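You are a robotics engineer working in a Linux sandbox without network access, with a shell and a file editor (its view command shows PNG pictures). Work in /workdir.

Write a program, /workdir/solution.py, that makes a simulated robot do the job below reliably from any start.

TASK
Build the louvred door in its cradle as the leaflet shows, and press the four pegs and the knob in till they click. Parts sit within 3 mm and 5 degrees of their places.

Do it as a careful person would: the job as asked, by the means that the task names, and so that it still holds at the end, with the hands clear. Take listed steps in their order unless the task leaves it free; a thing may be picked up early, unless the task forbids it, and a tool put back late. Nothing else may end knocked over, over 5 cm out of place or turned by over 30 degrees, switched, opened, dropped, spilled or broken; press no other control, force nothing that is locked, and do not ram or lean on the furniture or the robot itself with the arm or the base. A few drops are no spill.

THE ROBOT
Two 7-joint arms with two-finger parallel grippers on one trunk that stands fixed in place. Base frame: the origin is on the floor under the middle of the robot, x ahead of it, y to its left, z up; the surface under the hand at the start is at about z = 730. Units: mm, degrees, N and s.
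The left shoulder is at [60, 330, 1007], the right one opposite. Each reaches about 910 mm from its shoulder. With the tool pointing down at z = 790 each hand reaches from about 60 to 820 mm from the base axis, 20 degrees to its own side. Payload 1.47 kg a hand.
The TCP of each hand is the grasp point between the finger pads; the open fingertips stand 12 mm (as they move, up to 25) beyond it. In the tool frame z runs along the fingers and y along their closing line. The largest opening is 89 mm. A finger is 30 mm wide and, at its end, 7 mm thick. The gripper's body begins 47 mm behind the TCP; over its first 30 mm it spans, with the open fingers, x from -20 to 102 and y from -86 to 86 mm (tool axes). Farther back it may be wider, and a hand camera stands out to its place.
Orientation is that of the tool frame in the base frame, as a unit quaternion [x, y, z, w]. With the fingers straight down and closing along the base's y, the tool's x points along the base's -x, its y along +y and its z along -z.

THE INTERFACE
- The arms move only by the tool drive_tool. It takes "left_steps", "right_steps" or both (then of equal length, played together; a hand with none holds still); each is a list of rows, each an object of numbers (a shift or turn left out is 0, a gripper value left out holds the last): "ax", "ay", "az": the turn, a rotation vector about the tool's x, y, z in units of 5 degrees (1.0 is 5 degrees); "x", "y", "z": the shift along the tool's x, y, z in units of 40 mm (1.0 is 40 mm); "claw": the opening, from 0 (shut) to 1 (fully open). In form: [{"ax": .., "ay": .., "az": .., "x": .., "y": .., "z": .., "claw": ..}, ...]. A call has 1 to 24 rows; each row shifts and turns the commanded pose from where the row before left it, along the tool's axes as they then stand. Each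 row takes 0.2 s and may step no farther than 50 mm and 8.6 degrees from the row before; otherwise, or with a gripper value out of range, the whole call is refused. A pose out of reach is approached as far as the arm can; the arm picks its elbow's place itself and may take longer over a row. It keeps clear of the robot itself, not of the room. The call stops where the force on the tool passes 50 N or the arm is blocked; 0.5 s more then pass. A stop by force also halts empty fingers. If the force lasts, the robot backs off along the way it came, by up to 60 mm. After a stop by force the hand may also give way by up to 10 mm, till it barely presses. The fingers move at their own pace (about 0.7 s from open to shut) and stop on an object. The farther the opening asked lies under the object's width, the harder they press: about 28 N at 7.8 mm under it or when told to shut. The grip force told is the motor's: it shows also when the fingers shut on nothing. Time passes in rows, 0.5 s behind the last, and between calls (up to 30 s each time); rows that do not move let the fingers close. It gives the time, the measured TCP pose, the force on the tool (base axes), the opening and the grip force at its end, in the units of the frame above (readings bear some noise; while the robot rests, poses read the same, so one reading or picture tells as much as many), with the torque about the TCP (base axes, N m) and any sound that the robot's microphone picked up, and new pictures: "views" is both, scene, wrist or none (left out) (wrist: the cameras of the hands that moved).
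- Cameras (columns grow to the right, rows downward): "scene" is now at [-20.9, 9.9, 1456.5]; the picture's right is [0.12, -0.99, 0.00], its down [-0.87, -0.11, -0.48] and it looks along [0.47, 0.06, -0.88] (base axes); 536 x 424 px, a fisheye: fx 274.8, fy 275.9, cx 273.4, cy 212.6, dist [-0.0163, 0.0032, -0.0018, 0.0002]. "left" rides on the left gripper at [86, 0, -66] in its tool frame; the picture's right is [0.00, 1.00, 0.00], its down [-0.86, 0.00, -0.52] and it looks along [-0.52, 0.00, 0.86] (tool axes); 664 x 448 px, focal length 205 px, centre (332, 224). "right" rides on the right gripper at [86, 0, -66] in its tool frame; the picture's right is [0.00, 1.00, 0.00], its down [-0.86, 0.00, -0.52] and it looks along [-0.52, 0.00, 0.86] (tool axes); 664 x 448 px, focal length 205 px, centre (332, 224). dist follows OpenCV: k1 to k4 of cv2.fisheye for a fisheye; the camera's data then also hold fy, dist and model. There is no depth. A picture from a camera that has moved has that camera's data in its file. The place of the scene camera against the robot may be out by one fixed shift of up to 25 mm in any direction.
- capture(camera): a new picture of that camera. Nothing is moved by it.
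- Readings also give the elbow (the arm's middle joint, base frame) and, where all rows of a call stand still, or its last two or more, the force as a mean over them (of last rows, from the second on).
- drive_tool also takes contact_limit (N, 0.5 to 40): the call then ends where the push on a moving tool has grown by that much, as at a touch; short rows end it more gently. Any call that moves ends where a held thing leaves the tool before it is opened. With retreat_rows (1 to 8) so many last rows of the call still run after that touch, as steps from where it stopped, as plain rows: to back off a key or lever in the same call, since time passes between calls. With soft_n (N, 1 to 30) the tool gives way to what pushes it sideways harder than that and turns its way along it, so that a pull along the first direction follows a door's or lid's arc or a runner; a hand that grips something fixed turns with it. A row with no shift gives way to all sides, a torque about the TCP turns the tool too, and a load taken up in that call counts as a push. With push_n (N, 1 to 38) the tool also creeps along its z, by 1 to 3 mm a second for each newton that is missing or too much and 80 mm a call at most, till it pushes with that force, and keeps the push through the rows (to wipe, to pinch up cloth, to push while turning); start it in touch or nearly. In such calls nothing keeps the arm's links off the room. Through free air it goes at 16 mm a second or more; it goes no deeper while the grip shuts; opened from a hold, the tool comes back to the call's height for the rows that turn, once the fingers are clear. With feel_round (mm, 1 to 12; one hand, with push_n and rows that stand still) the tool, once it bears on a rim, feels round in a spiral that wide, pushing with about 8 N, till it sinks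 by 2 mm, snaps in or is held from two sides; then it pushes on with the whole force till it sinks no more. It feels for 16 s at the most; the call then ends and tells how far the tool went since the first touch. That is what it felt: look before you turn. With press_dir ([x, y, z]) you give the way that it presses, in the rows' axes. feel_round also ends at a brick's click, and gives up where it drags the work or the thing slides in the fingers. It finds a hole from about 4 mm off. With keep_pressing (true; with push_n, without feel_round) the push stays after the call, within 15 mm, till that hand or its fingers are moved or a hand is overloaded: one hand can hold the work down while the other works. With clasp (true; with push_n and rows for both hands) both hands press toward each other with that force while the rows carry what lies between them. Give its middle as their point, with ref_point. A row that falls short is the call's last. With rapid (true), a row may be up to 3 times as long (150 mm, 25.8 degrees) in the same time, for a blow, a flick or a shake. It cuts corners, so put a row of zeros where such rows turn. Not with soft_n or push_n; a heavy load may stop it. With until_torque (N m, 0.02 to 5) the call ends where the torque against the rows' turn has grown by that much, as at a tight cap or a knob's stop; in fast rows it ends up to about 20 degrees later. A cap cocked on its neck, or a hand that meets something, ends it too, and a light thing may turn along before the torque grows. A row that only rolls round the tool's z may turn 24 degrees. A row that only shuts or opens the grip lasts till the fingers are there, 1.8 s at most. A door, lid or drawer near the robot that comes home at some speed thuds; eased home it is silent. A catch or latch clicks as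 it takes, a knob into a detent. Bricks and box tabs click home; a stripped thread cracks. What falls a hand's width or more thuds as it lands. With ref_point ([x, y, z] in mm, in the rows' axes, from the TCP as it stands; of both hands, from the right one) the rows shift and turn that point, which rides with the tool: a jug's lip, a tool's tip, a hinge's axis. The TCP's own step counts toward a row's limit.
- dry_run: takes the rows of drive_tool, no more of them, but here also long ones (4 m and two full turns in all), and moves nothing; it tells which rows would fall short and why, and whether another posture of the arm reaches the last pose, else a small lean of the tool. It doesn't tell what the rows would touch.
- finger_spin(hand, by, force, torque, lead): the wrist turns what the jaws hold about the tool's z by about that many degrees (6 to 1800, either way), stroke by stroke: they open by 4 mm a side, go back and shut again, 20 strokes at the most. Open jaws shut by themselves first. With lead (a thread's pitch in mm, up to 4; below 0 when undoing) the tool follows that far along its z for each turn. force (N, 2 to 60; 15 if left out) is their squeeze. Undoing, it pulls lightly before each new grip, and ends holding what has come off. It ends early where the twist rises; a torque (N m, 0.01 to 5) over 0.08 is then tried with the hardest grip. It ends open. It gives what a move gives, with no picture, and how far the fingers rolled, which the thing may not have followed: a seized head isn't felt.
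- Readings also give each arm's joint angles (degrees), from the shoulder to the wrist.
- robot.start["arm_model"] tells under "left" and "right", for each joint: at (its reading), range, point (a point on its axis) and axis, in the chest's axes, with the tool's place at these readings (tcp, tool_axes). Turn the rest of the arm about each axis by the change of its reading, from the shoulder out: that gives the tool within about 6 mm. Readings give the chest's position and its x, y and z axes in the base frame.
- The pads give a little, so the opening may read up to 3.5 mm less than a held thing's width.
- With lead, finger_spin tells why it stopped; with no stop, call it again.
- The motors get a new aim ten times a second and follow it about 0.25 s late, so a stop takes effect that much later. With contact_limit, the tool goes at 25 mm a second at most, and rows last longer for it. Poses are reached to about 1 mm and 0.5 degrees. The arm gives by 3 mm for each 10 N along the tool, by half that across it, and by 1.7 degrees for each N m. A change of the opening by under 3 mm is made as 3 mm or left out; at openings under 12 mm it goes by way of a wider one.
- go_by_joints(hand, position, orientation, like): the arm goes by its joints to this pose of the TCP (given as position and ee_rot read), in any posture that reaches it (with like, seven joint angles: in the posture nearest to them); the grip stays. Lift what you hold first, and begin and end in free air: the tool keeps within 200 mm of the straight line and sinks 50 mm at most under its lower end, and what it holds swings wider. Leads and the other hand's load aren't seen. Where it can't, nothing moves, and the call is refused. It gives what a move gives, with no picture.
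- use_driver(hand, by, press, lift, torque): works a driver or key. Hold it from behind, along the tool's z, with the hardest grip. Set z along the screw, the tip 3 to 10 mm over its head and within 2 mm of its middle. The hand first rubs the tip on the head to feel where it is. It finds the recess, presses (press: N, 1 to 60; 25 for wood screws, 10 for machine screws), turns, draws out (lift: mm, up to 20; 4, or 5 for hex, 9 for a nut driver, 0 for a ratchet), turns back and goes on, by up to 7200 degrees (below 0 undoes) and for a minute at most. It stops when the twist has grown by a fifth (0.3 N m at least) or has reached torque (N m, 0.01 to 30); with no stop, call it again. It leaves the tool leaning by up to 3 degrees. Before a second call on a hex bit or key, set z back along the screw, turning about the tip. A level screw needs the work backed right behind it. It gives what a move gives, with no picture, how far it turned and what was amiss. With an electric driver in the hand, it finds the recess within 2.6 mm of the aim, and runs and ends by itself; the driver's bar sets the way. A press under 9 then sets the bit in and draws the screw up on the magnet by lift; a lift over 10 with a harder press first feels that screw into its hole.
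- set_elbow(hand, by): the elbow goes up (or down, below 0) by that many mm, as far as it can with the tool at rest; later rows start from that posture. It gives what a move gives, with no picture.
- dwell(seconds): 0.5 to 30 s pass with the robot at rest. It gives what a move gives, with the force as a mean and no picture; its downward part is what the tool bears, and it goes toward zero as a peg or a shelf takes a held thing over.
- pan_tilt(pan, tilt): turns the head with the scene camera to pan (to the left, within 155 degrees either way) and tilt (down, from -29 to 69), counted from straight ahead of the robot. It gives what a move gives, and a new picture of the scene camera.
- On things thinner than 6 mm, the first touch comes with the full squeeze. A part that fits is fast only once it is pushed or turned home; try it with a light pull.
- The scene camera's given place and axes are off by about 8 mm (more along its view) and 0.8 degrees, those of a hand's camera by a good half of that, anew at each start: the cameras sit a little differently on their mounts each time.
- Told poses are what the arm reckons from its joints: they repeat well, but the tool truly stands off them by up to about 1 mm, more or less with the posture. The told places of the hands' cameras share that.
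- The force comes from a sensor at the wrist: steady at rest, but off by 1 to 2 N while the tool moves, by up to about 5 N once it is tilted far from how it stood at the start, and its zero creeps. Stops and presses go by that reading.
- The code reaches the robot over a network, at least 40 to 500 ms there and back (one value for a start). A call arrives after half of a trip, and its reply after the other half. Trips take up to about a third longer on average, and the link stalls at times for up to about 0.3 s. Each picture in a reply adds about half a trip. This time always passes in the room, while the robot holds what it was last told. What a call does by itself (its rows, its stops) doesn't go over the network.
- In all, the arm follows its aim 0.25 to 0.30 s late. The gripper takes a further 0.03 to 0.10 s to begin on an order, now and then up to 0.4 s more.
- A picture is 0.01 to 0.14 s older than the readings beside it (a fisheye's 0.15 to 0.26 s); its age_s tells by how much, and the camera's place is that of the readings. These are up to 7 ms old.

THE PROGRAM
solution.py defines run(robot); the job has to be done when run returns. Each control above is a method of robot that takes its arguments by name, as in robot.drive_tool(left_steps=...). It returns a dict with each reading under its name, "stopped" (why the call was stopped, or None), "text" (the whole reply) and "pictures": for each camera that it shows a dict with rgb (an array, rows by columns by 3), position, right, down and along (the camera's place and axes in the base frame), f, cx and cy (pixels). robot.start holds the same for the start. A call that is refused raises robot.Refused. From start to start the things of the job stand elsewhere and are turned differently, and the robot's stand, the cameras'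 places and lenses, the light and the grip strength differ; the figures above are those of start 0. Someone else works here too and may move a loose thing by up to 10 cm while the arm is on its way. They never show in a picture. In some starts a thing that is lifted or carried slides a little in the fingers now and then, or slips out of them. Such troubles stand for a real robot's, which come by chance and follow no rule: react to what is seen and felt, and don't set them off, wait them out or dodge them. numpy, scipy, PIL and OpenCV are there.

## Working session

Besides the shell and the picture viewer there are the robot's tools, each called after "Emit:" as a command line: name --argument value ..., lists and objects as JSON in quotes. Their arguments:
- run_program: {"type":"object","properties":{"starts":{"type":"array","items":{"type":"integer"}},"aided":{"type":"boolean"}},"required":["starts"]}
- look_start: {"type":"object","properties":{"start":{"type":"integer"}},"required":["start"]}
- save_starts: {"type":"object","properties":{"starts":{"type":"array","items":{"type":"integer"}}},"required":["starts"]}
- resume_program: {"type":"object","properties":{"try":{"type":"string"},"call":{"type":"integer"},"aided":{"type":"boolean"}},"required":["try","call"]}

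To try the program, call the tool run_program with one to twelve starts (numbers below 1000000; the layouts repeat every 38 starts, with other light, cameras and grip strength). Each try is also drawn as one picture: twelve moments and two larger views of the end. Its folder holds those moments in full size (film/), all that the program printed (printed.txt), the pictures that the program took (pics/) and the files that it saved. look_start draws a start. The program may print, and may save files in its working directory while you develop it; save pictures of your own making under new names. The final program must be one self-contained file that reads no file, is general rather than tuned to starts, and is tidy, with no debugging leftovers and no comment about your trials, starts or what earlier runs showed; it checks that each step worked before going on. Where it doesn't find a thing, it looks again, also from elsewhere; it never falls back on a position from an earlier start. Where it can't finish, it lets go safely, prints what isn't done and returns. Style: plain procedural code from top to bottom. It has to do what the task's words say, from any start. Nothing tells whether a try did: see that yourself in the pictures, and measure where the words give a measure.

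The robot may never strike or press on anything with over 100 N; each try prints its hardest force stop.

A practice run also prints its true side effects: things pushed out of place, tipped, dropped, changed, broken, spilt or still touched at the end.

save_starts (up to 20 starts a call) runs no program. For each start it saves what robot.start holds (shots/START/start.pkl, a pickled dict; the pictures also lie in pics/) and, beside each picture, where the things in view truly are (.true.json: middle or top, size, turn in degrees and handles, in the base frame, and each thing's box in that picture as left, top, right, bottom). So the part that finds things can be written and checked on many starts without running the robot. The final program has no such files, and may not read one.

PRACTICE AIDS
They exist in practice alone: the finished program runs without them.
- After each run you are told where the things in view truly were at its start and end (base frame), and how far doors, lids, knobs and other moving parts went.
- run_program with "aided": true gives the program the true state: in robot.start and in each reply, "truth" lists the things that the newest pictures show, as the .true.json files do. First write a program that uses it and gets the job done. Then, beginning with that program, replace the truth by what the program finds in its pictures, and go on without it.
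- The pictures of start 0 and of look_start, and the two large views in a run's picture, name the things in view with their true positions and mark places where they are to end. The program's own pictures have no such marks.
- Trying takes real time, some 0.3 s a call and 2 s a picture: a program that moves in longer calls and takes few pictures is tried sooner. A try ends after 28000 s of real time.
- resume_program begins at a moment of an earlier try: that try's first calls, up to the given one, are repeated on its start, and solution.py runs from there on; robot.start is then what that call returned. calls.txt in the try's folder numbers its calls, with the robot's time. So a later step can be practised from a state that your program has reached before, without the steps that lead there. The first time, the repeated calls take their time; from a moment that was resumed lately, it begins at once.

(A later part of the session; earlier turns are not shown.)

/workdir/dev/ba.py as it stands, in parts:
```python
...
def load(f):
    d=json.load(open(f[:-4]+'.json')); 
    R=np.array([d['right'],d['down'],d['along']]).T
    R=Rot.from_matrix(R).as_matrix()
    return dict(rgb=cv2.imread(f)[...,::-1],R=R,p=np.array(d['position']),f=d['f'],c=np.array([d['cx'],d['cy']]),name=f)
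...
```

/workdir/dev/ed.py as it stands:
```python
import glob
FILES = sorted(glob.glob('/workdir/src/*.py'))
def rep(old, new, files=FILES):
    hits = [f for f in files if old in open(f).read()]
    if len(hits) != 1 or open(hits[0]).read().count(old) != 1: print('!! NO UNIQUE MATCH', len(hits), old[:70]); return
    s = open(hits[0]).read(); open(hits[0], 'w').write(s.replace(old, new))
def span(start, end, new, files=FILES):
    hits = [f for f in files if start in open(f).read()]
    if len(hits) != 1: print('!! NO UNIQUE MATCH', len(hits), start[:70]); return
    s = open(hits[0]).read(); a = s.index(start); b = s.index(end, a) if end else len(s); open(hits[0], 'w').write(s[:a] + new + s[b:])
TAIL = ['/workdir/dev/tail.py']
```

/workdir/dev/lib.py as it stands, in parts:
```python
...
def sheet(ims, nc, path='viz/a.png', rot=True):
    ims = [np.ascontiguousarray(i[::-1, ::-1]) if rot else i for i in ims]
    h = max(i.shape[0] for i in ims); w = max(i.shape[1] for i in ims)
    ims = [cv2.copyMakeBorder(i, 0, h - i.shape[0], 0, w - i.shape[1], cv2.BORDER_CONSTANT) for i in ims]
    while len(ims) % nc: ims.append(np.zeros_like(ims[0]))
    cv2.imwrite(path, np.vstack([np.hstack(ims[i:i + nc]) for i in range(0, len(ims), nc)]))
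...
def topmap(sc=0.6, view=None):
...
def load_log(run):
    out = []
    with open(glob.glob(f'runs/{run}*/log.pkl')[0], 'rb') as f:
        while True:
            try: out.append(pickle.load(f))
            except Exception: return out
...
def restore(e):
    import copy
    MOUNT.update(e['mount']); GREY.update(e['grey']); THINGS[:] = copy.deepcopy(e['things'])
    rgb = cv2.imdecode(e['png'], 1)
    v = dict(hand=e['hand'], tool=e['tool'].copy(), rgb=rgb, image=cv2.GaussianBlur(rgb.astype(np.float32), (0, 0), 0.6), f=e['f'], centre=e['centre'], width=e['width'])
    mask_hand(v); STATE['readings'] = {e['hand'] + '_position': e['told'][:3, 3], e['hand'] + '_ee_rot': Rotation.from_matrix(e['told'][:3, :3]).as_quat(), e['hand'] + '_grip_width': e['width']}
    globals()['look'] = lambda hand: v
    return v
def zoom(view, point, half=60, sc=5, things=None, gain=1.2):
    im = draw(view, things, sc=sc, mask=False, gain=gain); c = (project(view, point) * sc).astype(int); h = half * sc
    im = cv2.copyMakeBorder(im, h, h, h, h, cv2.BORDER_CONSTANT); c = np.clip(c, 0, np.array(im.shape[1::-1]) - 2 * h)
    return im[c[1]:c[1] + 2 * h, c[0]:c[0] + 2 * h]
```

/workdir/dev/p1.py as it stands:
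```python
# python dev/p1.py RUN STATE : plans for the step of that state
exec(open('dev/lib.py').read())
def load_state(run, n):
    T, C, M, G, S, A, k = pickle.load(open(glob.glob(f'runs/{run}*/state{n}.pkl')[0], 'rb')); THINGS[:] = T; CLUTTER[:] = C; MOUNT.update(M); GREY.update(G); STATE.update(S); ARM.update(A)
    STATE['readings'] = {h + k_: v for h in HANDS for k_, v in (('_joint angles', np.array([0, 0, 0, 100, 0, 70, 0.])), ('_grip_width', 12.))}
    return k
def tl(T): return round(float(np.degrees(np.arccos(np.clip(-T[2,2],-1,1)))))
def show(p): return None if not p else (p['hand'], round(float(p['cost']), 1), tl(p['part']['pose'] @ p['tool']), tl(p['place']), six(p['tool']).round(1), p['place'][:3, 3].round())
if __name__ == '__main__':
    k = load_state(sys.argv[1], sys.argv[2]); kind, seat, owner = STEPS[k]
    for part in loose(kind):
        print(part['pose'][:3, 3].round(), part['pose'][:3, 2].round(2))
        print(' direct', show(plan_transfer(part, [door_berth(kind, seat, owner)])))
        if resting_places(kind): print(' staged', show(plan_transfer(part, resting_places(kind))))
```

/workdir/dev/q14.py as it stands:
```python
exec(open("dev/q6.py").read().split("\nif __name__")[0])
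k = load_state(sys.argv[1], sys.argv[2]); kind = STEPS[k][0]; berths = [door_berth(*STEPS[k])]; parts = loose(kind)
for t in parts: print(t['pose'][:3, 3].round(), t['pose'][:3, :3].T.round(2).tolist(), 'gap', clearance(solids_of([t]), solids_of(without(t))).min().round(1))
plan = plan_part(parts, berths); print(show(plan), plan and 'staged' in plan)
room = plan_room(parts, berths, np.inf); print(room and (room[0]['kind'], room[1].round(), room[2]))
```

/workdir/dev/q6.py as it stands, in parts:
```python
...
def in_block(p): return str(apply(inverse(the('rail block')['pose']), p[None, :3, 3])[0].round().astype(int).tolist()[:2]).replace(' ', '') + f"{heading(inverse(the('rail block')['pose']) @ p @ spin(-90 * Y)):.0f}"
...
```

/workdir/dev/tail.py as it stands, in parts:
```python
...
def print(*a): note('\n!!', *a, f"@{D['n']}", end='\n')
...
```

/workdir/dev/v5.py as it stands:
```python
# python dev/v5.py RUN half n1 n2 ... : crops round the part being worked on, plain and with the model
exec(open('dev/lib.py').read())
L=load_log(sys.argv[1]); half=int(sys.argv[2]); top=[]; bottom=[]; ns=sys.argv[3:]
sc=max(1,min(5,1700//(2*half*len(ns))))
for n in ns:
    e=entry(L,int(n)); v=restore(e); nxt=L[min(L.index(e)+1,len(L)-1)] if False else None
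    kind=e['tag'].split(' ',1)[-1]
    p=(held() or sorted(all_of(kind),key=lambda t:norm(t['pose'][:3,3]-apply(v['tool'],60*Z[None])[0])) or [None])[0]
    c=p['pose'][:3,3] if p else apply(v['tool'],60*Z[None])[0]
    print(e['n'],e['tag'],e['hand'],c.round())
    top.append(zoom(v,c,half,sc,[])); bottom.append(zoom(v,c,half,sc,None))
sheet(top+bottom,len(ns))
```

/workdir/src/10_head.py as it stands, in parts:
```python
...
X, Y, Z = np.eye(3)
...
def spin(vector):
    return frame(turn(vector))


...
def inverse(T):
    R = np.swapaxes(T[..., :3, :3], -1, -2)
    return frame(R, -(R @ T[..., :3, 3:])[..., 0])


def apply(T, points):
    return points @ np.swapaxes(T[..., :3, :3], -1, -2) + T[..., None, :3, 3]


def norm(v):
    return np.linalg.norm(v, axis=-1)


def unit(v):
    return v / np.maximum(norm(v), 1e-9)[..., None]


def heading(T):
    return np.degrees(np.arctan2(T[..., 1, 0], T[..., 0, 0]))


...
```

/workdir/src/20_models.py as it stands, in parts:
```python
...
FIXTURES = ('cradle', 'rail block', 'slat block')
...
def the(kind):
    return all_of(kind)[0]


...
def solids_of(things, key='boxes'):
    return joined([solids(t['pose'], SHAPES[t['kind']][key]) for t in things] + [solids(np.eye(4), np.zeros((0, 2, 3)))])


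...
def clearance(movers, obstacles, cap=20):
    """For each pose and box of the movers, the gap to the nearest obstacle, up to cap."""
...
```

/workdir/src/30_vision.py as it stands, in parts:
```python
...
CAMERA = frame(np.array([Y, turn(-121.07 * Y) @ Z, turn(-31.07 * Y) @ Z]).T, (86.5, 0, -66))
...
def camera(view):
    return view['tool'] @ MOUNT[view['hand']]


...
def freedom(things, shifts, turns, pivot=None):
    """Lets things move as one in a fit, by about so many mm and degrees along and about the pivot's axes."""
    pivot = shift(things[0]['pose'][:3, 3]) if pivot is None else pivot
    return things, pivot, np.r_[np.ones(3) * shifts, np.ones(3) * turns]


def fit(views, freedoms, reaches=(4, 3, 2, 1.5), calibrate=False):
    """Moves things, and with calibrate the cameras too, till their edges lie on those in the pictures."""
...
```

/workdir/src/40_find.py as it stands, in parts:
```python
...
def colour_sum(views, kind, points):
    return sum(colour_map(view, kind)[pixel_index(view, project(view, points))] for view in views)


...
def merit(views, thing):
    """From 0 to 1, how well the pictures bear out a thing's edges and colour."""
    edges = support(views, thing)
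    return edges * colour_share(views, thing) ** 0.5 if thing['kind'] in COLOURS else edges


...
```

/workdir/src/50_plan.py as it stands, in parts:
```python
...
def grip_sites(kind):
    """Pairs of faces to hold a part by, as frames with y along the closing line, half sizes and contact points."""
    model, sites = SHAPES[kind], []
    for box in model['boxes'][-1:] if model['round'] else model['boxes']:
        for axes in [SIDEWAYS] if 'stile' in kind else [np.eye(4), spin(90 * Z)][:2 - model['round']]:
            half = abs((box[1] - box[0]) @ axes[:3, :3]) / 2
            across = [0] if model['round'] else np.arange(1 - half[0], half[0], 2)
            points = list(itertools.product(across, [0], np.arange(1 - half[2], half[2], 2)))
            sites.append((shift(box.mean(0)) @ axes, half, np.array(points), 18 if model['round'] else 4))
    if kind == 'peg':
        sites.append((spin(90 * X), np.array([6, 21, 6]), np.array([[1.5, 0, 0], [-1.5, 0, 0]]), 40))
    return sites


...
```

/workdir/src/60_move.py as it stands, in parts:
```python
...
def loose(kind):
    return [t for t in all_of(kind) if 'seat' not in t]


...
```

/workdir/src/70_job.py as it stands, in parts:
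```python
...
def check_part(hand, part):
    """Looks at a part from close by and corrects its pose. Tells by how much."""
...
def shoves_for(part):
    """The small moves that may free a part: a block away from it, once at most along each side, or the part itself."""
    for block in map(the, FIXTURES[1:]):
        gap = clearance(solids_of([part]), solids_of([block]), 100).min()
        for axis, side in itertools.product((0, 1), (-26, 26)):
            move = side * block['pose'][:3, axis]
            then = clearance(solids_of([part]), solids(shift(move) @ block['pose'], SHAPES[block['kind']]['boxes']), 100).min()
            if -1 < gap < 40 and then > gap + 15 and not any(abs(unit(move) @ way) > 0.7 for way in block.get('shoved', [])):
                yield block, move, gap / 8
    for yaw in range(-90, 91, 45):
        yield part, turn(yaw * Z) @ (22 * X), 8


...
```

```bash
cd /workdir; cat > /tmp/m.py <<'E'
exec(open("dev/q6.py").read().split("\nif __name__")[0])
ims=[]
for run, st, n in (('038_start23','727t',722),('038_start33','761t',757)):
    L = load_log(run); load_state(run, st); p = loose('peg')[0]; c = p['pose'][:3,3]; print(c, p['pose'][:3,2], in_block(p['pose']), the('rail block')['pose'][:3,3], the('slat block')['pose'][:3,3], the('rail block').get('shoved'), the('slat block').get('shoved'))
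    im = topmap(1.3); x, y = int(1.3*(710 - c[1])), int(1.3*(920 - c[0])); ims.append(im[y-220:y+160, x-300:x+300])
    es = [e for e in L if e['tag']=='close' and abs(e['n']-n)<12]; e = min(es, key=lambda e: norm((e['tool']@CAMERA)[:2,3]-c[:2])); v = restore(e); ims.append(zoom(v, c, 95, 2, [], 1.3)[::-1, ::-1])
sheet(ims, 2, rot=False)
E
python /tmp/m.py; grep -n "^1[3-7] " runs/038_start23/out.txt runs/038_start33/out.txt | cut -c18-800
```

```text
[ 337.78 -266.29  736.  ] [-0.92 -0.39  0.  ] [10,-106]-157 [ 327.16 -160.63  730.67] [ 550.13 -165.57  730.78] [array([-1., -0.,  0.])] None
[ 415.34 -149.22  736.  ] [-0.91  0.41 -0.  ] [63,-108]157 [355.22 -39.61 730.6 ] [581.57 -71.03 730.68] [array([0., 1., 0.])] [array([ 1.  , -0.02, -0.  ])]
out.txt:18:13 peg@496 survey t=901 cpu=20 cradle(495.3 159.6) peg:3
out.txt:20:14 peg@583 | L c10 w42 t0>0 d43.4 m58@587 replan | L c11 w12 t0>30 d42.2 m70@590 replan | L c10 w42 t0>0 d1.1 m61@593 g42.0 T(1.9 0.1 0.2) | L c8 w12 t0>45 d2.7 m79@616 g12.4 ~(-1.0 -0.1 11.1) T(-0.7 0.3 15.1) | press <heard: snap> L t0 w65.2/28 t=1160
out.txt:21:15 peg@648 | shove rail(-26.0 -0.0)l t0@648 (-26.4 -0.3) close peg:3 knob:0 [73] | L c15 w12 t0>45 d1.3 m73@676 g12.4 ~(-0.6 0.1 10.6) T(-0.5 0.1 14.1) | press <heard: snap> R t50 w66.5/28 t=1305
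out.txt:22:16 peg@712 close  [70] 
out.txt:25:16 peg@766 close  [70] 
out.txt:15:13 peg@429 survey t=698 cpu=19 cradle(494.8 260.2) 
out.txt:17:14 peg@523 | L c9 w42 t0>0 d44.3 m55@527 replan | L c9 w42 t0>0 d1.2 m62@530 g42.0 h(2.0 5.0 0.0)@541 h(-2.4 0.9 30.0)@543 h(1.0 -5.1 -30.0)@545 T(1.6 0.3 -0.0) | L c9 w12 t0>15 d42.5 m76@553 replan | L c9 w12 t0>15 d1.5 m82@556 g12.5 ~(-0.4 -0.2 11.0) T(-0.1 0.0 15.6) | press <heard: snap> L t0 w65.2/28 t=942
out.txt:18:15 peg@586 | shove rail(0.0 26.0)l t35@586 (-1.0 24.4) close  [77, 74] | shove peg(15.6 15.6)r t18@610 (16.0 15.8) close  [77, 72] | R c9 w42 t0>0 d0.6 m72@635 g42.0 h(2.4 1.2 -0.0)@646 T(-1.1 0.2 -0.1) | R c12 w12 t0>45 d5.7 m76@657 g12.0 [refused@666] ~(-0.3 0.8 9.4) T(-0.3 0.9 14.9) | press <heard: snap> R t50 w66.4/28 t=1184
out.txt:19:16 peg@688 | shove slat(26.0 -0.4)r t0@688 (25.9 0.1) close  [68] 
out.txt:22:16 peg@747 close  [69] 
out.txt:25:16 peg@799 close  [70] 
```

View /workdir/viz/a.png

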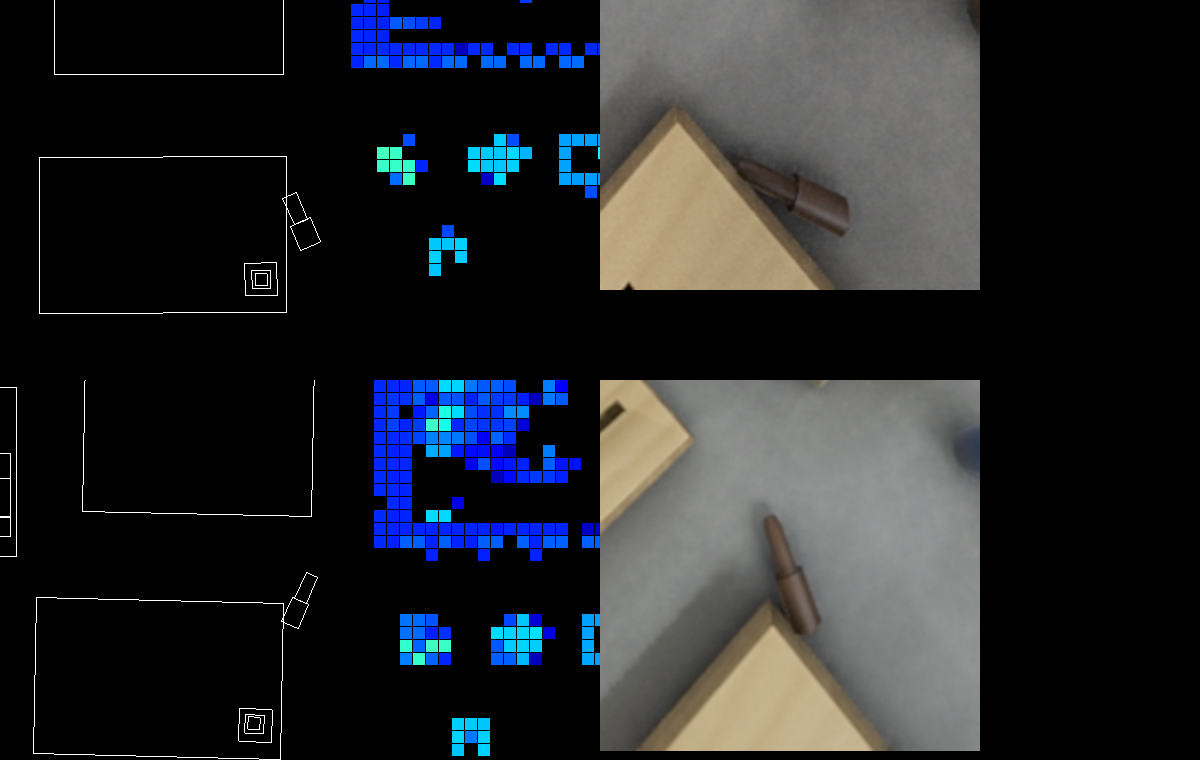

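```bash
cd /workdir; python - <<'E'
exec(open('dev/ed.py').read())
rep("""    for block in map(the, FIXTURES[1:]):
        gap = clearance(solids_of([part]), solids_of([block]), 100).min()
""","""    for block in map(the, FIXTURES[1:]):
        gap = clearance(solids_of([part]), solids_of([block]), 100).min()
""")
rep("if -1 < gap < 40 and then","if -6 < gap < 40 and then")
rep("for box in model['boxes'][-1:] if model['round'] else model['boxes']:","for box in model['boxes'][-1:] if kind == 'knob' else model['boxes']:")
E
export OMP_NUM_THREADS=1; (timeout 560 python dev/q14.py 038_start23 727t > /tmp/a1.txt 2>&1 &) ; time timeout 560 python dev/q14.py 038_start33 761t > /tmp/a2.txt 2>&1; sleep 10; cat /tmp/a1.txt /tmp/a2.txt; cat dev/q8.py
```

```text
[ 338. -266.  736.] [[0.32, -0.76, -0.56], [0.22, -0.51, 0.83], [-0.92, -0.39, 0.0]] gap -2.6
None None
('rail block', array([-0., 26., -0.]), 'right')
[ 415. -149.  736.] [[-0.4, -0.89, -0.19], [-0.08, -0.17, 0.98], [-0.91, 0.41, -0.0]] gap -1.5
('right', 15.9, 101, 0, array([  19.9,   -0. ,  -15.7,  127.3,   -0. , -127.3]), array([357.,  26., 816.])) True
None
# plays the peg steps of each layout on the model
exec(open("dev/q6.py").read().split("\nif __name__")[0])
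for s in map(int, sys.argv[1:]):
    peg_world(s); out = []; t0 = time.time(); berths = [door_berth(*STEPS[16])]
    THINGS[:] = without(*[t for t in loose('peg') if t['pose'][2, 2] > 0.5])
    while loose('peg') and len(out) < 8:
        parts = loose('peg'); plan = plan_part(parts, berths); cost = plan['cost'] if plan else np.inf
        room = cost > TIGHT and plan_room(parts, berths, cost if cost < RASH else np.inf)
        if room:
            thing, move, hand, q, tool = room; out.append(f"{cost:.0f}:{thing['kind'][:4]}{move[:2].round().astype(int).tolist()}{hand[0]}t{tl(tool)}".replace(' ', ''))
            displace(riders(thing), move); thing['shoved'] = thing.get('shoved', []) + [unit(move)]
        elif cost > RASH: out.append('FAIL ' + ' '.join(in_block(t['pose']) for t in parts)); break
        else: out.append(brief(plan) + 's' * ('staged' in plan)); THINGS[:] = without(plan['part'])
    print(s, *out, f'{time.time() - t0:.0f}s', flush=True)
real	0m9.882s
user	0m9.091s
sys	0m0.547s
```

```bash
cd /workdir; python dev/v5.py 038_start23 40 587 590 593 616; cp viz/a.png viz/b.png; python dev/v5.py 038_start33 40 527 530 553 556; python -c "
import cv2,numpy as np
a=cv2.imread('viz/b.png');b=cv2.imread('viz/a.png');cv2.imwrite('viz/a.png',cv2.resize(np.vstack([a,b]),None,fx=0.7,fy=0.7,interpolation=cv2.INTER_AREA))"; grep -n "^def search_near" -B1 -A32 src/40_find.py; grep -n "^def merit" -A22 src/40_find.py;  grep -n "^def settle" -A16 src/40_find.py
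```

```text
587 pick peg left [272. -84. 736.]
590 pick peg left [274. -83. 736.]
593 pick peg left [272. -83. 736.]
616 pick peg left [ 355. -110.  767.]
527 pick peg left [426. -36. 736.]
530 pick peg left [430. -34. 736.]
553 pick peg left [355. -80. 766.]
556 pick peg left [350. -80. 766.]
284-
285:def search_near(views, part):
286-    """Looks for a part that may have rolled or been nudged a little from its pose."""
287-    kind, middle = part['kind'], shift(part['pose'][:3, 3])
288-    lying = kind == 'peg' and abs(part['pose'][2, 2]) < 0.5
289-    yaws = np.add.outer((0, 180)[:1 + lying], np.linspace(-24, 24, 9)).reshape(-1, 1)
290-    steps = shift([(x, y, 0) for x in range(-14, 15, 2) for y in range(-14, 15, 2)])
291-    poses = (steps[:, None] @ middle @ spin(yaws * Z) @ inverse(middle) @ part['pose']).reshape(-1, 4, 4)
292-    scores = pose_scores(views, kind, poses, 120, False) + 0.1 * colour_sum(views, kind, apply(poses, spine(kind, 5))).mean(1)
293-    poses, tried = poses[np.argsort(-scores)[:300]], [(merit(views, part) + (0.02 if kind == 'peg' else 0.15), part['pose'])]
294-    THINGS[:] = without(part)
295-    for pose in distinct(kind, poses[overlap(kind, poses) < 3], 6):
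296-        guess = dict(kind=kind, pose=pose)
297-        fit(views, [freedom([guess], (3, 3, 0.3), (0.5, 0.5, 4) if lying else 2)], (3, 2, 1.5))
298-        tried.append((merit(views, guess), guess['pose']))
299-    THINGS.append(part)
300-    part['pose'] = max(tried, key=lambda pair: pair[0])[1]
301-
302-
303-def rests(thing):
304-    """Whether a part lies on the bench or touches a known thing."""
305-    gap = clearance(solids_of([thing]), solids_of(without(thing))).min()
306-    return min(gap, lowest(thing['kind'], thing['pose']) - TABLE) < (20 if 'stile' in thing['kind'] else 3)
307-
308-
309-def search(views, kind, count, least=0.5):
310-    """Adds up to count things of this kind, as far as the pictures show them."""
311-    if count < 1:
312-        return
313-    model, tried = SHAPES[kind], []
314-    for view in views:
315-        mask_known(view)
316-    poses = poses_on_colour(views, kind) if model['round'] else poses_on_lines(kind, space_lines(views, 12)[0])
317-    if kind in FIXTURES:
257:def merit(views, thing):
258-    """From 0 to 1, how well the pictures bear out a thing's edges and colour."""
259-    edges = support(views, thing)
260-    return edges * colour_share(views, thing) ** 0.5 if thing['kind'] in COLOURS else edges
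261-
262-
263-def turn_right_way(views, peg):
264-    """Turns a lying peg's pose end for end if the pictures show its colour to be wider at the tip than at the head."""
265-    wider = 0
266-    for view in views:
267-        aside = unit(np.cross(apply(inverse(peg['pose']), camera(view)[None, :3, 3])[0], Z))
268-        points = np.array([z * Z + r * aside for z in range(4, 17, 2) for r in (-5.5, -4.5, 4.5, 5.5)])
269-        wider += colour_sum([view], 'peg', apply(peg['pose'], points)).sum() - colour_sum([view], 'peg', apply(peg['pose'], -points)).sum()
270-    if wider < -1 and peg['pose'][2, 2] < 0.5:
271-        peg['pose'] = peg['pose'] @ spin(180 * X)
272-        fit(views, [freedom([peg], (3, 3, 0.7), 2)], (3, 2, 1.5))
273-
274-
275-def settle(peg):
276-    """Lays a peg's pose flat on the bench or on its block, if it nearly lies so."""
277-    for level in (TABLE + 6, TABLE + 36):
278-        place, axis = peg['pose'][:3, 3], peg['pose'][:3, 2]
279-        if abs(axis[2]) < 0.3 and abs(place[2] - level) < 5:
275:def settle(peg):
276-    """Lays a peg's pose flat on the bench or on its block, if it nearly lies so."""
277-    for level in (TABLE + 6, TABLE + 36):
278-        place, axis = peg['pose'][:3, 3], peg['pose'][:3, 2]
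279-        if abs(axis[2]) < 0.3 and abs(place[2] - level) < 5:
280-            flat = frame(turn(np.degrees(np.cross(axis, unit(axis * (1, 1, 0))))) @ peg['pose'][:3, :3], (*place[:2], level))
281-            if clearance(solids(flat, SHAPES['peg']['cores']), solids_of(without(peg), 'cores')).min() > -3:
282-                peg['pose'] = flat
283-
284-
285-def search_near(views, part):
286-    """Looks for a part that may have rolled or been nudged a little from its pose."""
287-    kind, middle = part['kind'], shift(part['pose'][:3, 3])
288-    lying = kind == 'peg' and abs(part['pose'][2, 2]) < 0.5
289-    yaws = np.add.outer((0, 180)[:1 + lying], np.linspace(-24, 24, 9)).reshape(-1, 1)
290-    steps = shift([(x, y, 0) for x in range(-14, 15, 2) for y in range(-14, 15, 2)])
291-    poses = (steps[:, None] @ middle @ spin(yaws * Z) @ inverse(middle) @ part['pose']).reshape(-1, 4, 4)
```

View /workdir/viz/a.png

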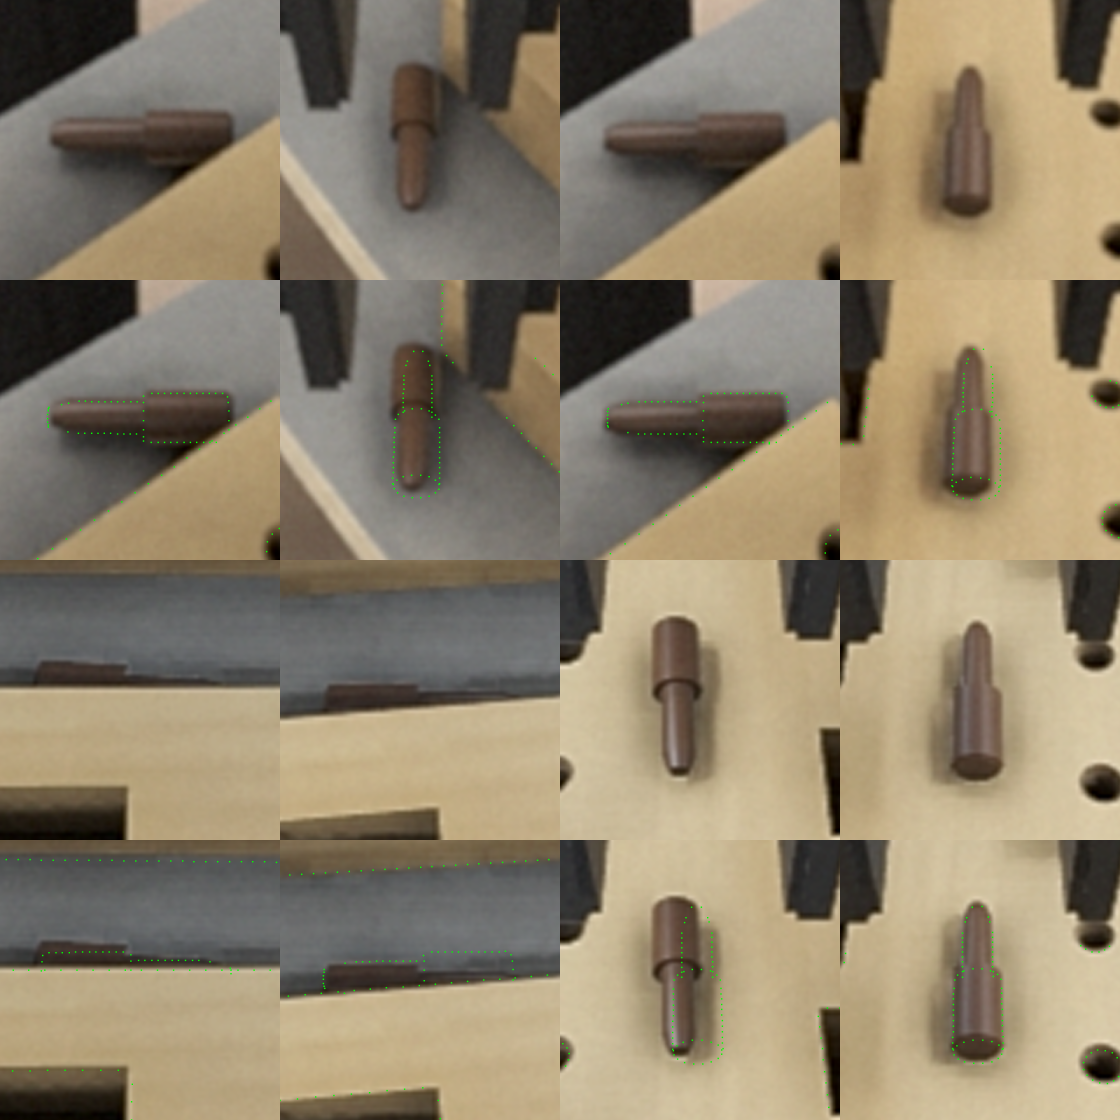

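```bash
cd /workdir; cat dev/g6.py; sed -n 1,256p src/40_find.py
```

```text
exec(open('dev/lib.py').read())
ims=[]; out=[]
for run,e in pickle.load(open('dev/pegcases.pkl','rb')):
    if run[:3] in ('029','030') and e['n'] not in (455,507,573,605,657): continue
    v=restore(e); p=sorted(all_of('peg'),key=lambda t:norm(t['pose'][:3,3]-apply(v['tool'],75*Z[None])[0]))[0]
    try: d=check_part(e['hand'],p)
    except Trouble as x: d=-1
    out.append(f"{e['n']}:d{d:.0f}m{100*merit([v],p):.0f}"); ims.append(zoom(v,p['pose'][:3,3],30,3,None))
print(*out); sheet(ims,9)


# ---------------------------------------------------------------- finding things

def edge_map(view):
    """For eight directions, how well each pixel would do for an edge that runs that way."""
    if 'edges' not in view:
        dx, dy = (cv2.Sobel(view['image'], -1, *order) / 8 for order in ((1, 0), (0, 1)))
        doubled = np.sum((dx + 1j * dy) ** 2, axis=2)
        slope = np.sqrt(doubled) / (25 + view['image'].mean(2))
        edges = cv2.Canny((1e4 * slope.real).astype(np.int16), (1e4 * slope.imag).astype(np.int16), 350, 600, L2gradient=True)
        layers = []
        for k in range(8):
            wanted = (edges > 0) & (np.cos(np.angle(doubled) - np.pi * (k / 4 + 1)) > 0.77)
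            near = np.exp(-(cv2.distanceTransform((~wanted).astype(np.uint8), cv2.DIST_L2, 3) / 2) ** 2)
            layers.append(near - 0.7 * cv2.blur(near, (21, 21)) - 0.1)
        view['edges'] = np.array(layers, np.float16)
    return view['edges']


def evidence(view, points, tangents, masked=True):
    pixels = project(view, points)
    way = project(view, points + tangents) - pixels
    layer = np.round(np.arctan2(way[..., 1], way[..., 0]) * 8 / np.pi).astype(int) % 8
    at = pixel_index(view, pixels)
    return edge_map(view)[(layer, *at)].astype(float) * (view['unexplained'][at] if masked else 1)


def pose_scores(views, kind, poses, count, masked=True):
    """How well about count edge samples of a shape at each of these poses agree with the pictures."""
    model = SHAPES[kind]
    chosen = slice(0, None, max(1, len(model['points']) // count) | 1)
    points, tangents = apply(poses, model['points'][chosen]), model['tangent'][chosen] @ poses[:, :3, :3].transpose(0, 2, 1)
    total, back, weight = np.zeros(len(poses)), inverse(poses), model['weight'][chosen] ** (0 if masked else 1)
    for view in views:
        shown = facing(model, apply(back, camera(view)[None, :3, 3])[:, 0], chosen)
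        which, sample = np.nonzero(shown)
        total += np.bincount(which, weight[sample] * evidence(view, points[shown], tangents[shown], masked), len(poses))
    return total / weight.sum()


def fingers_in(view):
    pad = shift((0, view['width'] / 2, fingertip(view['width'])))
    return [dict(kind='finger', view=view, pose=view['tool'] @ spin(side * Z) @ pad) for side in (0, 180)]


def calibrate_on_fingers(views):
    """Finds how each hand camera sits on its mount from where it sees that hand's fingers."""
    for hand, (reach, step) in itertools.product(HANDS, ((12, 1.5), (1.5, 0.5))):
        offsets = shift(list(itertools.product(np.arange(-reach, reach + 0.1, step), repeat=3)))
        scores = sum(pose_scores([v], 'finger', v['tool'] @ inverse(offsets) @ inverse(v['tool']) @ finger['pose'], 40, False)
                     for v in views if v['hand'] == hand for finger in fingers_in(v))
        MOUNT[hand] = offsets[scores.argmax()] @ MOUNT[hand]
    fit(views, [freedom(sum(map(fingers_in, views), []), 1e-3, 1e-3)], (2, 1.5), calibrate=True)
    for view in views:
        mask_hand(view)


def mask_known(view):
    """Marks the pixels that lie on no edge of a known thing."""
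    known = np.zeros(view['free'].shape, np.uint8)
    for thing, chosen in zip(THINGS, visible(view, THINGS) if THINGS else []):
        model = SHAPES[thing['kind']]
        points = model['points'][chosen] + np.array([-1, 0, 1])[:, None, None] * model['tangent'][chosen]
        known[pixel_index(view, project(view, apply(thing['pose'], points)))] = 1
    view['unexplained'] = view['free'] & (cv2.dilate(known, np.ones((3, 3))) == 0)


def flat_lines(view, shortest):
    """The straight edges of a picture that no known thing accounts for."""
    if 'lines' not in view:
        found = cv2.createLineSegmentDetector(scale=1.0).detect(view['image'][..., 0].astype(np.uint8))[0]
        view['lines'] = np.zeros((0, 2, 2)) if found is None else found.reshape(-1, 2, 2).astype(float)
    lines = view['lines'][norm(view['lines'][:, 1] - view['lines'][:, 0]) > shortest]
    return lines[view['unexplained'][pixel_index(view, along_lines(lines, 8))].mean(1) > 0.45]


def along_lines(lines, count):
    return lines[:, :1] + ((np.arange(count) + 0.5) / count)[:, None] * (lines[:, 1:] - lines[:, :1])


def space_lines(views, shortest):
    """Straight edges in space from pairs of pictures, best first, and their scores in all the pictures."""
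    flat = [flat_lines(view, shortest) for view in views]
    sights = [rays(view, lines) for view, lines in zip(views, flat)]
    planes = [unit(np.cross(s[:, 0], s[:, 1])) for s in sights]
    eyes = [camera(view)[:3, 3] for view in views]
    found, sources = [np.zeros((0, 2, 3))], [np.zeros((0, 2), int)]
    for i, j in itertools.combinations(range(len(views)), 2):
        depth = (planes[j] @ (eyes[j] - eyes[i])) / (sights[i] @ planes[j].T + 1e-9)
        height = eyes[i][2] + depth * sights[i][..., 2:]
        likely = np.all((depth > 40) & (height > BENCH[0, 2]) & (height < BENCH[1, 2]), axis=1)
        a, b = np.nonzero(likely & (abs(planes[i] @ planes[j].T) < 0.98))
        lines = eyes[i] + depth[a, :, b][..., None] * sights[i][a]
        start, way = flat[j][b, :1], flat[j][b, 1:] - flat[j][b, :1]
        span = np.sort(np.sum((project(views[j], lines) - start) * way, -1) / np.sum(way * way, -1), axis=1)
        shared = np.minimum(span[:, 1], 1) - np.maximum(span[:, 0], 0)
        good = (shared > 0.5 * np.maximum(span[:, 1] - span[:, 0], 1)) & np.all((lines > BENCH[0]) & (lines < BENCH[1]), axis=(1, 2))
        found.append(lines[good])
        sources.append(np.c_[a[good] + 10000 * i, b[good] + 10000 * j])
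    lines, sources = np.concatenate(found), np.concatenate(sources)
    points, tangents = along_lines(lines, 6), unit(lines[:, 1:] - lines[:, :1])
    scores = sum(np.maximum(evidence(view, points, tangents).mean(1), -0.1) for view in views)
    used, kept = set(), []
    for k in np.argsort(-scores)[:np.sum(scores > 1.2)]:
        if not used.issuperset(sources[k]):
            kept.append(k)
        used.update(sources[k])
    return lines[kept], scores[kept]


def line_frames(starts, ends, hints):
    way = unit(ends - starts)
    side = unit(np.cross(hints, way) + 1e-6 * np.cross(Y, way))
    return frame(np.stack([side, np.cross(way, side), way], -1), starts)


def poses_on_lines(kind, lines):
    """Poses that lay one of a shape's long edges on one of the lines."""
    model = SHAPES[kind]
    length = norm(model['edges'][:, 1] - model['edges'][:, 0])
    edges, anchors = model['edges'][length > 0.6 * length.max()][::16 if model['round'] else 1], []
    for anchor in np.concatenate([line_frames(edges[:, k], edges[:, 1 - k], edges[:, 2]) for k in (0, 1)]):
        if not any(abs(model['flips'] @ anchor - other)[:, :3, 2:].max(axis=(1, 2)).min() < 0.01 for other in anchors):
            anchors.append(anchor)
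    share = norm(lines[:, 1] - lines[:, 0]) / length.max()
    lines = lines[(share > 0.25) & (share < (2.2 if model['round'] else 1.15))][:300]
    ends = np.concatenate([line_frames(lines[:, k], lines[:, 1 - k], Z) for k in (0, 1)])
    rolls = spin(np.arange(0, 360, 30 if model['round'] else 15)[:, None] * Z)
    return ((ends[:, None] @ rolls)[:, :, None] @ inverse(np.array(anchors))).reshape(-1, 4, 4)


def upright(poses, height=None):
    places = poses[..., :3, 3] if height is None else poses[..., :3, 3] * (1, 1, 0) + height * Z
    return frame(turn(heading(poses)[..., None] * Z), places)


def lowest(kind, poses):
    frames, half = solids(poses, SHAPES[kind]['boxes'])
    return (frames[..., 2, 3] - np.sum(abs(frames[..., 2, :3]) * half, -1)).min(-1)


def apart(kind, poses, other):
    """How far the ends of a shape at these poses lie from where they are at the other pose, mm."""
    model = SHAPES[kind]
    ends = np.array([model['boxes'][:, 0].min(0), model['boxes'][:, 1].max(0)]) * ((0, 0, 1) if model['round'] else 1)
    ends = np.concatenate([ends, ends * (-1, 1, 1)])
    return norm(apply(poses, ends)[..., None, :, :] - apply(other @ model['flips'], ends)).max(-1).min(-1)


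def overlap(kind, poses):
    """How deep a shape at these poses runs into known things. Parts may stand in the blocks."""
    others = [t for t in THINGS if 'block' not in kind + t['kind'] or {kind, t['kind']} <= set(FIXTURES)]
    return -clearance(solids(poses, SHAPES[kind]['cores']), solids_of(others, 'cores'), 0).min(-1)


def tints(pixels):
    return np.log(pixels + 4) @ np.array([[1, -2, 1], [1, 0, -1], [1 / 3, 1 / 3, 1 / 3]]).T


def measure_grey(views):
    bench = np.array(list(itertools.product(range(300, 650, 10), range(-400, 400, 10), [TABLE + 1])))
    frames, half = solids_of(THINGS)
    for hand in HANDS:
        samples = []
        for view in [v for v in views if v['hand'] == hand]:
            at = pixel_index(view, project(view, bench))
            samples.append(view['image'][at][view['free'][at] & ~blocked(camera(view)[:3, 3], bench, frames, half)])
        GREY[hand] = np.median(tints(np.concatenate(samples)), axis=0)


def colour_map(view, kind):
    """How much each pixel has a part's colour, from 0 to 1."""
    if kind not in view:
        colour, spread = COLOURS[kind]
        view[kind] = np.exp(-0.5 * norm((tints(view['image']) - GREY[view['hand']] - colour) / spread) ** 2).astype(np.float32)
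    return view[kind] * view['free']


def colour_sum(views, kind, points):
    return sum(colour_map(view, kind)[pixel_index(view, project(view, points))] for view in views)


def spine(kind, count=9):
    """Points along a shape's long axis."""
    boxes = SHAPES[kind]['boxes']
    low, high = boxes[:, 0].min(0), boxes[:, 1].max(0)
    return along_lines(np.array([[low, high]]) * (high - low == max(high - low)), count)[0]


def colour_share(views, thing):
    """The share of a part's unhidden length that has the right colour, at its middle or beside a sheen on it."""
    points = apply(thing['pose'], spine(thing['kind'], 15) + 2.5 * np.array([0 * X, X, Y, -X, -Y])[:, None])
    values, (frames, half) = [[0]], solids_of(without(thing), 'cores')
    for view in views:
        at = pixel_index(view, project(view, points))
        shown = view['free'][at][0] & ~blocked(camera(view)[:3, 3], points[0], frames, half)
        values.append(np.minimum(1, 2 * colour_map(view, thing['kind'])[at].max(0)[shown]))
    return np.concatenate(values).mean()


def poses_on_colour(views, kind):
    """Poses of a small round part around the points that have its colour in several pictures."""
    heights, spots = np.arange(TABLE + 4, BENCH[1, 2], 2), [np.zeros((0, 3))]
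    for view in views:
        blurred = cv2.GaussianBlur(colour_map(view, kind), (0, 0), 2)
        sight = rays(view, np.argwhere((blurred == cv2.dilate(blurred, np.ones((7, 7)))) & (blurred > 0.25))[:, ::-1])
        eye = camera(view)[:3, 3]
        sight = sight[sight[:, 2] < -0.2]
        points = eye + ((heights - eye[2]) / sight[:, 2:])[..., None] * sight[:, None]
        scores = colour_sum(views, kind, points) * np.all((points > BENCH[0]) & (points < BENCH[1]), -1)
        spots.append(points[np.arange(len(points)), (scores - heights / 200).argmax(1)][scores.max(1) > 0.8])
    spots = np.concatenate(spots)
    near = clearance(solids(shift(spots), np.zeros((1, 2, 3))), solids_of(THINGS), 40)[:, 0]
    spots = spots[np.minimum(near, spots[:, 2] - TABLE) < 32]
    spots, seeds = spots[np.argsort(-colour_sum(views, kind, spots))], []
    while len(spots) and len(seeds) < 60:
        seeds.append(spots[0])
        spots = spots[norm(spots - spots[0]) > 6]
    leans = [turn(yaw * Z) @ turn(tilt * X) for tilt, step in ((0, 360), (25, 45), (50, 30), (72, 20), (90, 10), (108, 20), (180, 360))
             for yaw in range(0, 360, step)]
    return (shift(np.reshape(seeds, (-1, 1, 1, 3))) @ frame(leans)[:, None] @ shift(np.arange(-15, 16, 5)[:, None] * Z)).reshape(-1, 4, 4)


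def distinct(kind, poses, count):
    out = []
    while len(poses) and len(out) < count:
        out.append(poses[0])
        poses = poses[apart(kind, poses, poses[0]) > 8]
    return np.reshape(out, (-1, 4, 4))


def best_poses(views, kind, poses, keep):
    """The few distinct poses that, after some nudging, agree best with the pictures. Half of these may not show a part."""
    def colour(some, seen):
        return colour_sum(seen, kind, apply(some, spine(kind, 5))).mean(1) if kind in COLOURS else np.zeros(len(some))

    def score(some, count):
        each = np.sort([pose_scores([view], kind, some, count) + share * colour(some, [view]) for view in views], axis=0)
        return each[len(views) // 2 * (kind in STORES):].sum(0) - 2 * (some[:, 2, 2] < 0.9) * ('stile' in kind)

    share = 0.04 if SHAPES[kind]['round'] else 0.15
    if kind in COLOURS and not SHAPES[kind]['round']:
        poses = poses[np.argsort(-colour(poses, views))[:15000]]
    poses = poses[np.argsort(-score(poses, 70 if SHAPES[kind]['round'] else 30))[:3000]]
    poses = distinct(kind, poses[overlap(kind, poses) < 6], 80)
    extent = abs(SHAPES[kind]['boxes']).max(axis=(0, 1))
    free = np.r_[1, 1, 1, 57 / np.hypot(np.roll(extent, 1), np.roll(extent, 2))] * ((1, 1, 0, 0, 0, 1) if kind in FIXTURES else 1)
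    nudges = np.concatenate([np.zeros((1, 6)), np.diag(free), -np.diag(free)])
    for step in (4, 3, 2, 2, 1):
        scores = score((poses[:, None] @ twist(step * nudges)).reshape(-1, 4, 4), 60).reshape(len(poses), len(nudges))
        gain = np.maximum(scores - scores[:, :1], 0)
        poses = poses @ twist(step * gain @ nudges / (gain.max(1, keepdims=True) + 1e-9))
    return distinct(kind, poses[np.argsort(-score(poses, 120))], keep)
```

```bash
cd /workdir; cat > dev/g7.py <<'E'
# collects hover pictures of lying pegs with the truth
exec(open('dev/lib.py').read())
cases=[]
for run in sorted(glob.glob('runs/03[0-9]*')+glob.glob('runs/04*')):
    if not os.path.exists(run+'/log.pkl') or run[5:8] in ('034','035','036'): continue
    for e in load_log(run[5:]):
        if e['tag']!='pick peg': continue
        pegs=[t for t in e['things'] if t['kind']=='peg' and 'seat' not in t]
        p=min(pegs,key=lambda t:norm(t['pose'][:3,3]-apply(e['tool'],75*Z[None])[0]))
        if abs(p['pose'][2,2])>0.5: continue
        T=[t for t in e['truth'] or [] if 'peg' in t['name'] and norm(p['pose'][:3,3]-t['centre'])<15]
        cases.append((run[5:],e)); print(run[5:],e['n'],round(heading(p['pose']@spin(-90*Y))),[(t['yaw'],t['tilt']) for t in T],end=' | ')
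pickle.dump(cases,open('dev/pegcases2.pkl','wb')); print(len(cases), T)
E
python dev/g7.py
```

```text
030_start1 455 -27 [(153.0, 90)] | 030_start1 468 -27 [(64.0, 90)] | 030_start1 481 -27 [(64.0, 90)] | 030_start1 494 -27 [(63.0, 90)] | 030_start1 507 -28 [(63.0, 90)] | 030_start1 573 -28 [] | 031_start1 573 -27 [(63.0, 90)] | 031_start1 604 -43 [(137.0, 90)] | 031_start1 626 0 [(91.0, 90)] | 032_start0 474 94 [(-87.0, 90)] | 032_start0 494 90 [(-1.0, 90)] | 032_start0 584 98 [(-83.0, 90)] | 032_start0 604 90 [(180.0, 90)] | 032_start0 638 8 [(-172.0, 90)] | 032_start0 659 0 [(92.0, 90)] | 032_start0 717 2 [(92.0, 90)] | 032_start0 740 0 [(90.0, 90)] | 032_start3 417 -102 [(78.0, 90)] | 032_start3 450 171 [] | 032_start3 475 90 [] | 032_start3 510 -12 [(170.0, 90)] | 032_start3 531 0 [(-91.0, 90)] | 032_start4 451 -87 [] | 032_start4 544 63 [(-147.0, 90)] | 032_start4 564 90 [(-180.0, 90)] | 032_start4 643 165 [(164.0, 90)] | 032_start4 664 -90 [(-1.0, 90)] | 032_start4 667 94 [(-1.0, 90)] | 032_start4 699 68 [(-111.0, 90)] | 033_start0 467 86 [(-87.0, 90)] | 033_start0 470 -87 [(-87.0, 90)] | 033_start0 493 -90 [(180.0, 90)] | 033_start0 496 90 [(180.0, 90)] | 033_start0 533 -170 [] | 033_start0 536 8 [] | 033_start0 559 -90 [] | 033_start0 611 97 [(-83.0, 90)] | 033_start0 635 90 [(-179.0, 90)] | 033_start10 493 -92 [(88.0, 90)] | 033_start10 518 -90 [(0.0, 90)] | 033_start10 550 29 [(-151.0, 90)] | 033_start10 609 29 [] | 033_start10 632 0 [] | 033_start10 671 29 [(-152.0, 90)] | 033_start10 695 90 [(-179.0, 90)] | 033_start6 591 105 [(-77.0, 90)] | 033_start6 616 90 [(179.0, 90)] | 033_start6 650 -113 [(68.0, 90)] | 033_start8 574 -143 [(37.0, 90)] | 033_start8 609 12 [(-167.0, 90)] | 033_start8 817 -90 [(-180.0, 90)] | 033_start8 851 92 [(-88.0, 90)] | 033_start8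 873 90 [(-180.0, 90)] | 033_start9 408 163 [] | 033_start9 432 90 [] | 033_start9 464 -113 [(66.0, 90)] | 033_start9 488 -90 [(0.0, 90)] | 033_start9 538 -87 [(92.0, 90)] | 033_start9 562 -90 [(-179.0, 90)] | 037_start8 457 38 [(37.0, 90)] | 037_start8 460 -144 [(37.0, 90)] | 037_start8 496 92 [(-88.0, 90)] | 037_start8 518 90 [(0.0, 90)] | 037_start8 576 14 [(-167.0, 90)] | 037_start8 598 -1 [(-91.0, 90)] | 038_start18 532 160 [(-20.0, 90)] | 038_start19 529 26 [(-155.0, 90)] | 038_start19 552 90 [(-180.0, 90)] | 038_start19 585 85 [(-94.0, 90)] | 038_start19 612 90 [(0.0, 90)] | 038_start23 587 54 [(-126.0, 90)] | 038_start23 590 -126 [(-126.0, 90)] | 038_start23 593 53 [(-126.0, 90)] | 038_start23 616 90 [(0.0, 90)] | 038_start23 676 -103 [(77.0, 90)] | 038_start28 440 94 [(-86.0, 90)] | 038_start28 531 94 [(-86.0, 90)] | 038_start28 556 94 [(-86.0, 90)] | 038_start28 580 90 [(180.0, 90)] | 038_start28 583 -20 [] | 038_start28 605 90 [(180.0, 90)] | 038_start28 664 -1 [] | 038_start28 699 -40 [(140.0, 90)] | 038_start28 726 -1 [(-90.0, 90)] | 038_start28 784 -102 [(78.0, 90)] | 038_start33 527 90 [(-94.0, 90)] | 038_start33 530 -95 [(-94.0, 90)] | 038_start33 553 -90 [(-178.0, 90)] | 038_start33 556 92 [(-178.0, 90)] | 038_start33 635 25 [(-155.0, 90)] | 038_start33 657 89 [(-1.0, 90)] | 91 [{'name': 'walnut peg', 'centre': [362.0, 11.0, 766.0], 'size': [12.0, 12.0, 42.0], 'yaw': -1.0, 'tilt': 90, 'foot_top_z': [758.0, 775.0]}]
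```

```bash
cd /workdir; cat > dev/g8.py <<'E'
exec(open('dev/lib.py').read())
def wider(view, pose):
    aside = unit(np.cross(apply(inverse(pose), camera(view)[None, :3, 3])[0], Z))
    points = np.array([z * Z + r * aside for z in range(4, 17, 2) for r in (-5.5, -4.5, 4.5, 5.5)])
    return colour_sum([view], 'peg', apply(pose, points)).sum() - colour_sum([view], 'peg', apply(pose, -points)).sum()
out=[]; ims=[]
for k,(run,e) in enumerate(pickle.load(open('dev/pegcases2.pkl','rb'))):
    v=restore(e); p=sorted(loose('peg'),key=lambda t:norm(t['pose'][:3,3]-apply(v['tool'],75*Z[None])[0]))[0]; prior=p['pose']
    try: d=check_part(e['hand'],p)
    except Trouble as x: d=-1
    a=p['pose']; ma=merit([v],p); p['pose']=a@spin(180*X); fit([v],[freedom([p],(3,3,0.3),(0.5,0.5,4))],(3,2,1.5)); b=p['pose']; mb=merit([v],p); p['pose']=a
    flip=a[:3,2]@prior[:3,2]<0
    out.append(f"{k}{'F' if flip else ''}:{100*ma:.0f}/{100*mb:.0f}w{wider(v,a):.0f}/{wider(v,b):.0f}")
    im=np.ascontiguousarray(zoom(v,p['pose'][:3,3],28,2,[p])); cv2.putText(im,str(k),(2,12),0,0.4,(0,0,255)); ims.append(im)
print(*out); sheet(ims,13,rot=False)
E
python dev/g8.py
```

```text
0:65/27w7/-2 1:72/38w12/-4 2:72/38w9/-4 3:69/46w12/-8 4:69/42w10/-3 5:63/46w10/-12 6:58/36w8/-7 7:75/37w8/-5 8:78/50w8/-6 9:42/76w13/-5 10:82/44w10/-8 11:34/66w3/4 12:72/46w9/-7 13:57/60w5/0 14:73/38w6/-4 15:62/48w3/-5 16:73/35w9/-8 17:76/41w11/-5 18:55/50w5/4 19:77/49w9/-8 20:31/53w-2/5 21:75/26w4/-3 22:70/45w15/-11 23:56/57w12/-14 24:80/48w7/-6 25F:54/29w9/-10 26F:82/51w7/-6 27:81/52w11/-10 28:37/47w7/1 29F:61/41w-9/7 30:69/38w-5/2 31F:83/54w5/-4 32:79/41w7/-8 33F:82/44w15/-3 34:83/46w13/-4 35:72/39w3/-2 36:86/57w8/-3 37:76/46w9/-7 38:86/55w13/-6 39:77/41w5/-3 40:66/44w11/-10 41:64/50w11/-10 42:73/35w9/-9 43:77/51w-0/2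 44:81/42w13/-8 45:70/81w7/1 46:82/41w13/-11 47:71/59w9/-7 48:77/50w12/-9 49:77/39w15/-2 50:63/39w3/-2 51:68/56w6/-1 52:79/40w12/-8 53:72/60w5/-2 54:79/49w13/-9 55:83/58w16/-14 56:82/35w8/-6 57:70/48w10/-4 58:68/40w3/-3 59F:79/54w14/-13 60:77/57w14/-13 61:81/52w15/-8 62:79/42w9/-8 63:85/47w13/-8 64:73/55w7/-1 65:66/41w13/-7 66:73/44w11/-3 67:80/44w13/-9 68:81/47w13/-8 69:85/47w6/-5 70F:58/46w-7/6 71F:70/43w7/5 72:61/46w0/4 73:79/50w11/-11 74:73/43w18/-10 75:22/19w0/0 76F:38/33w0/2 77:84/48w11/-5 78:74/48w15/-11 79:61/80w7/-2 80:80/53w17/-13 81:69/33w12/-7 82:81/42w11/-5 83:62/50w8/-5 84:64/42w13/-6 85F:55/66w-0/8 86:62/72w-0/10 87F:76/43w3/-2 88:82/45w12/-9 89:72/57w12/-5 90:76/48w14/-10
```

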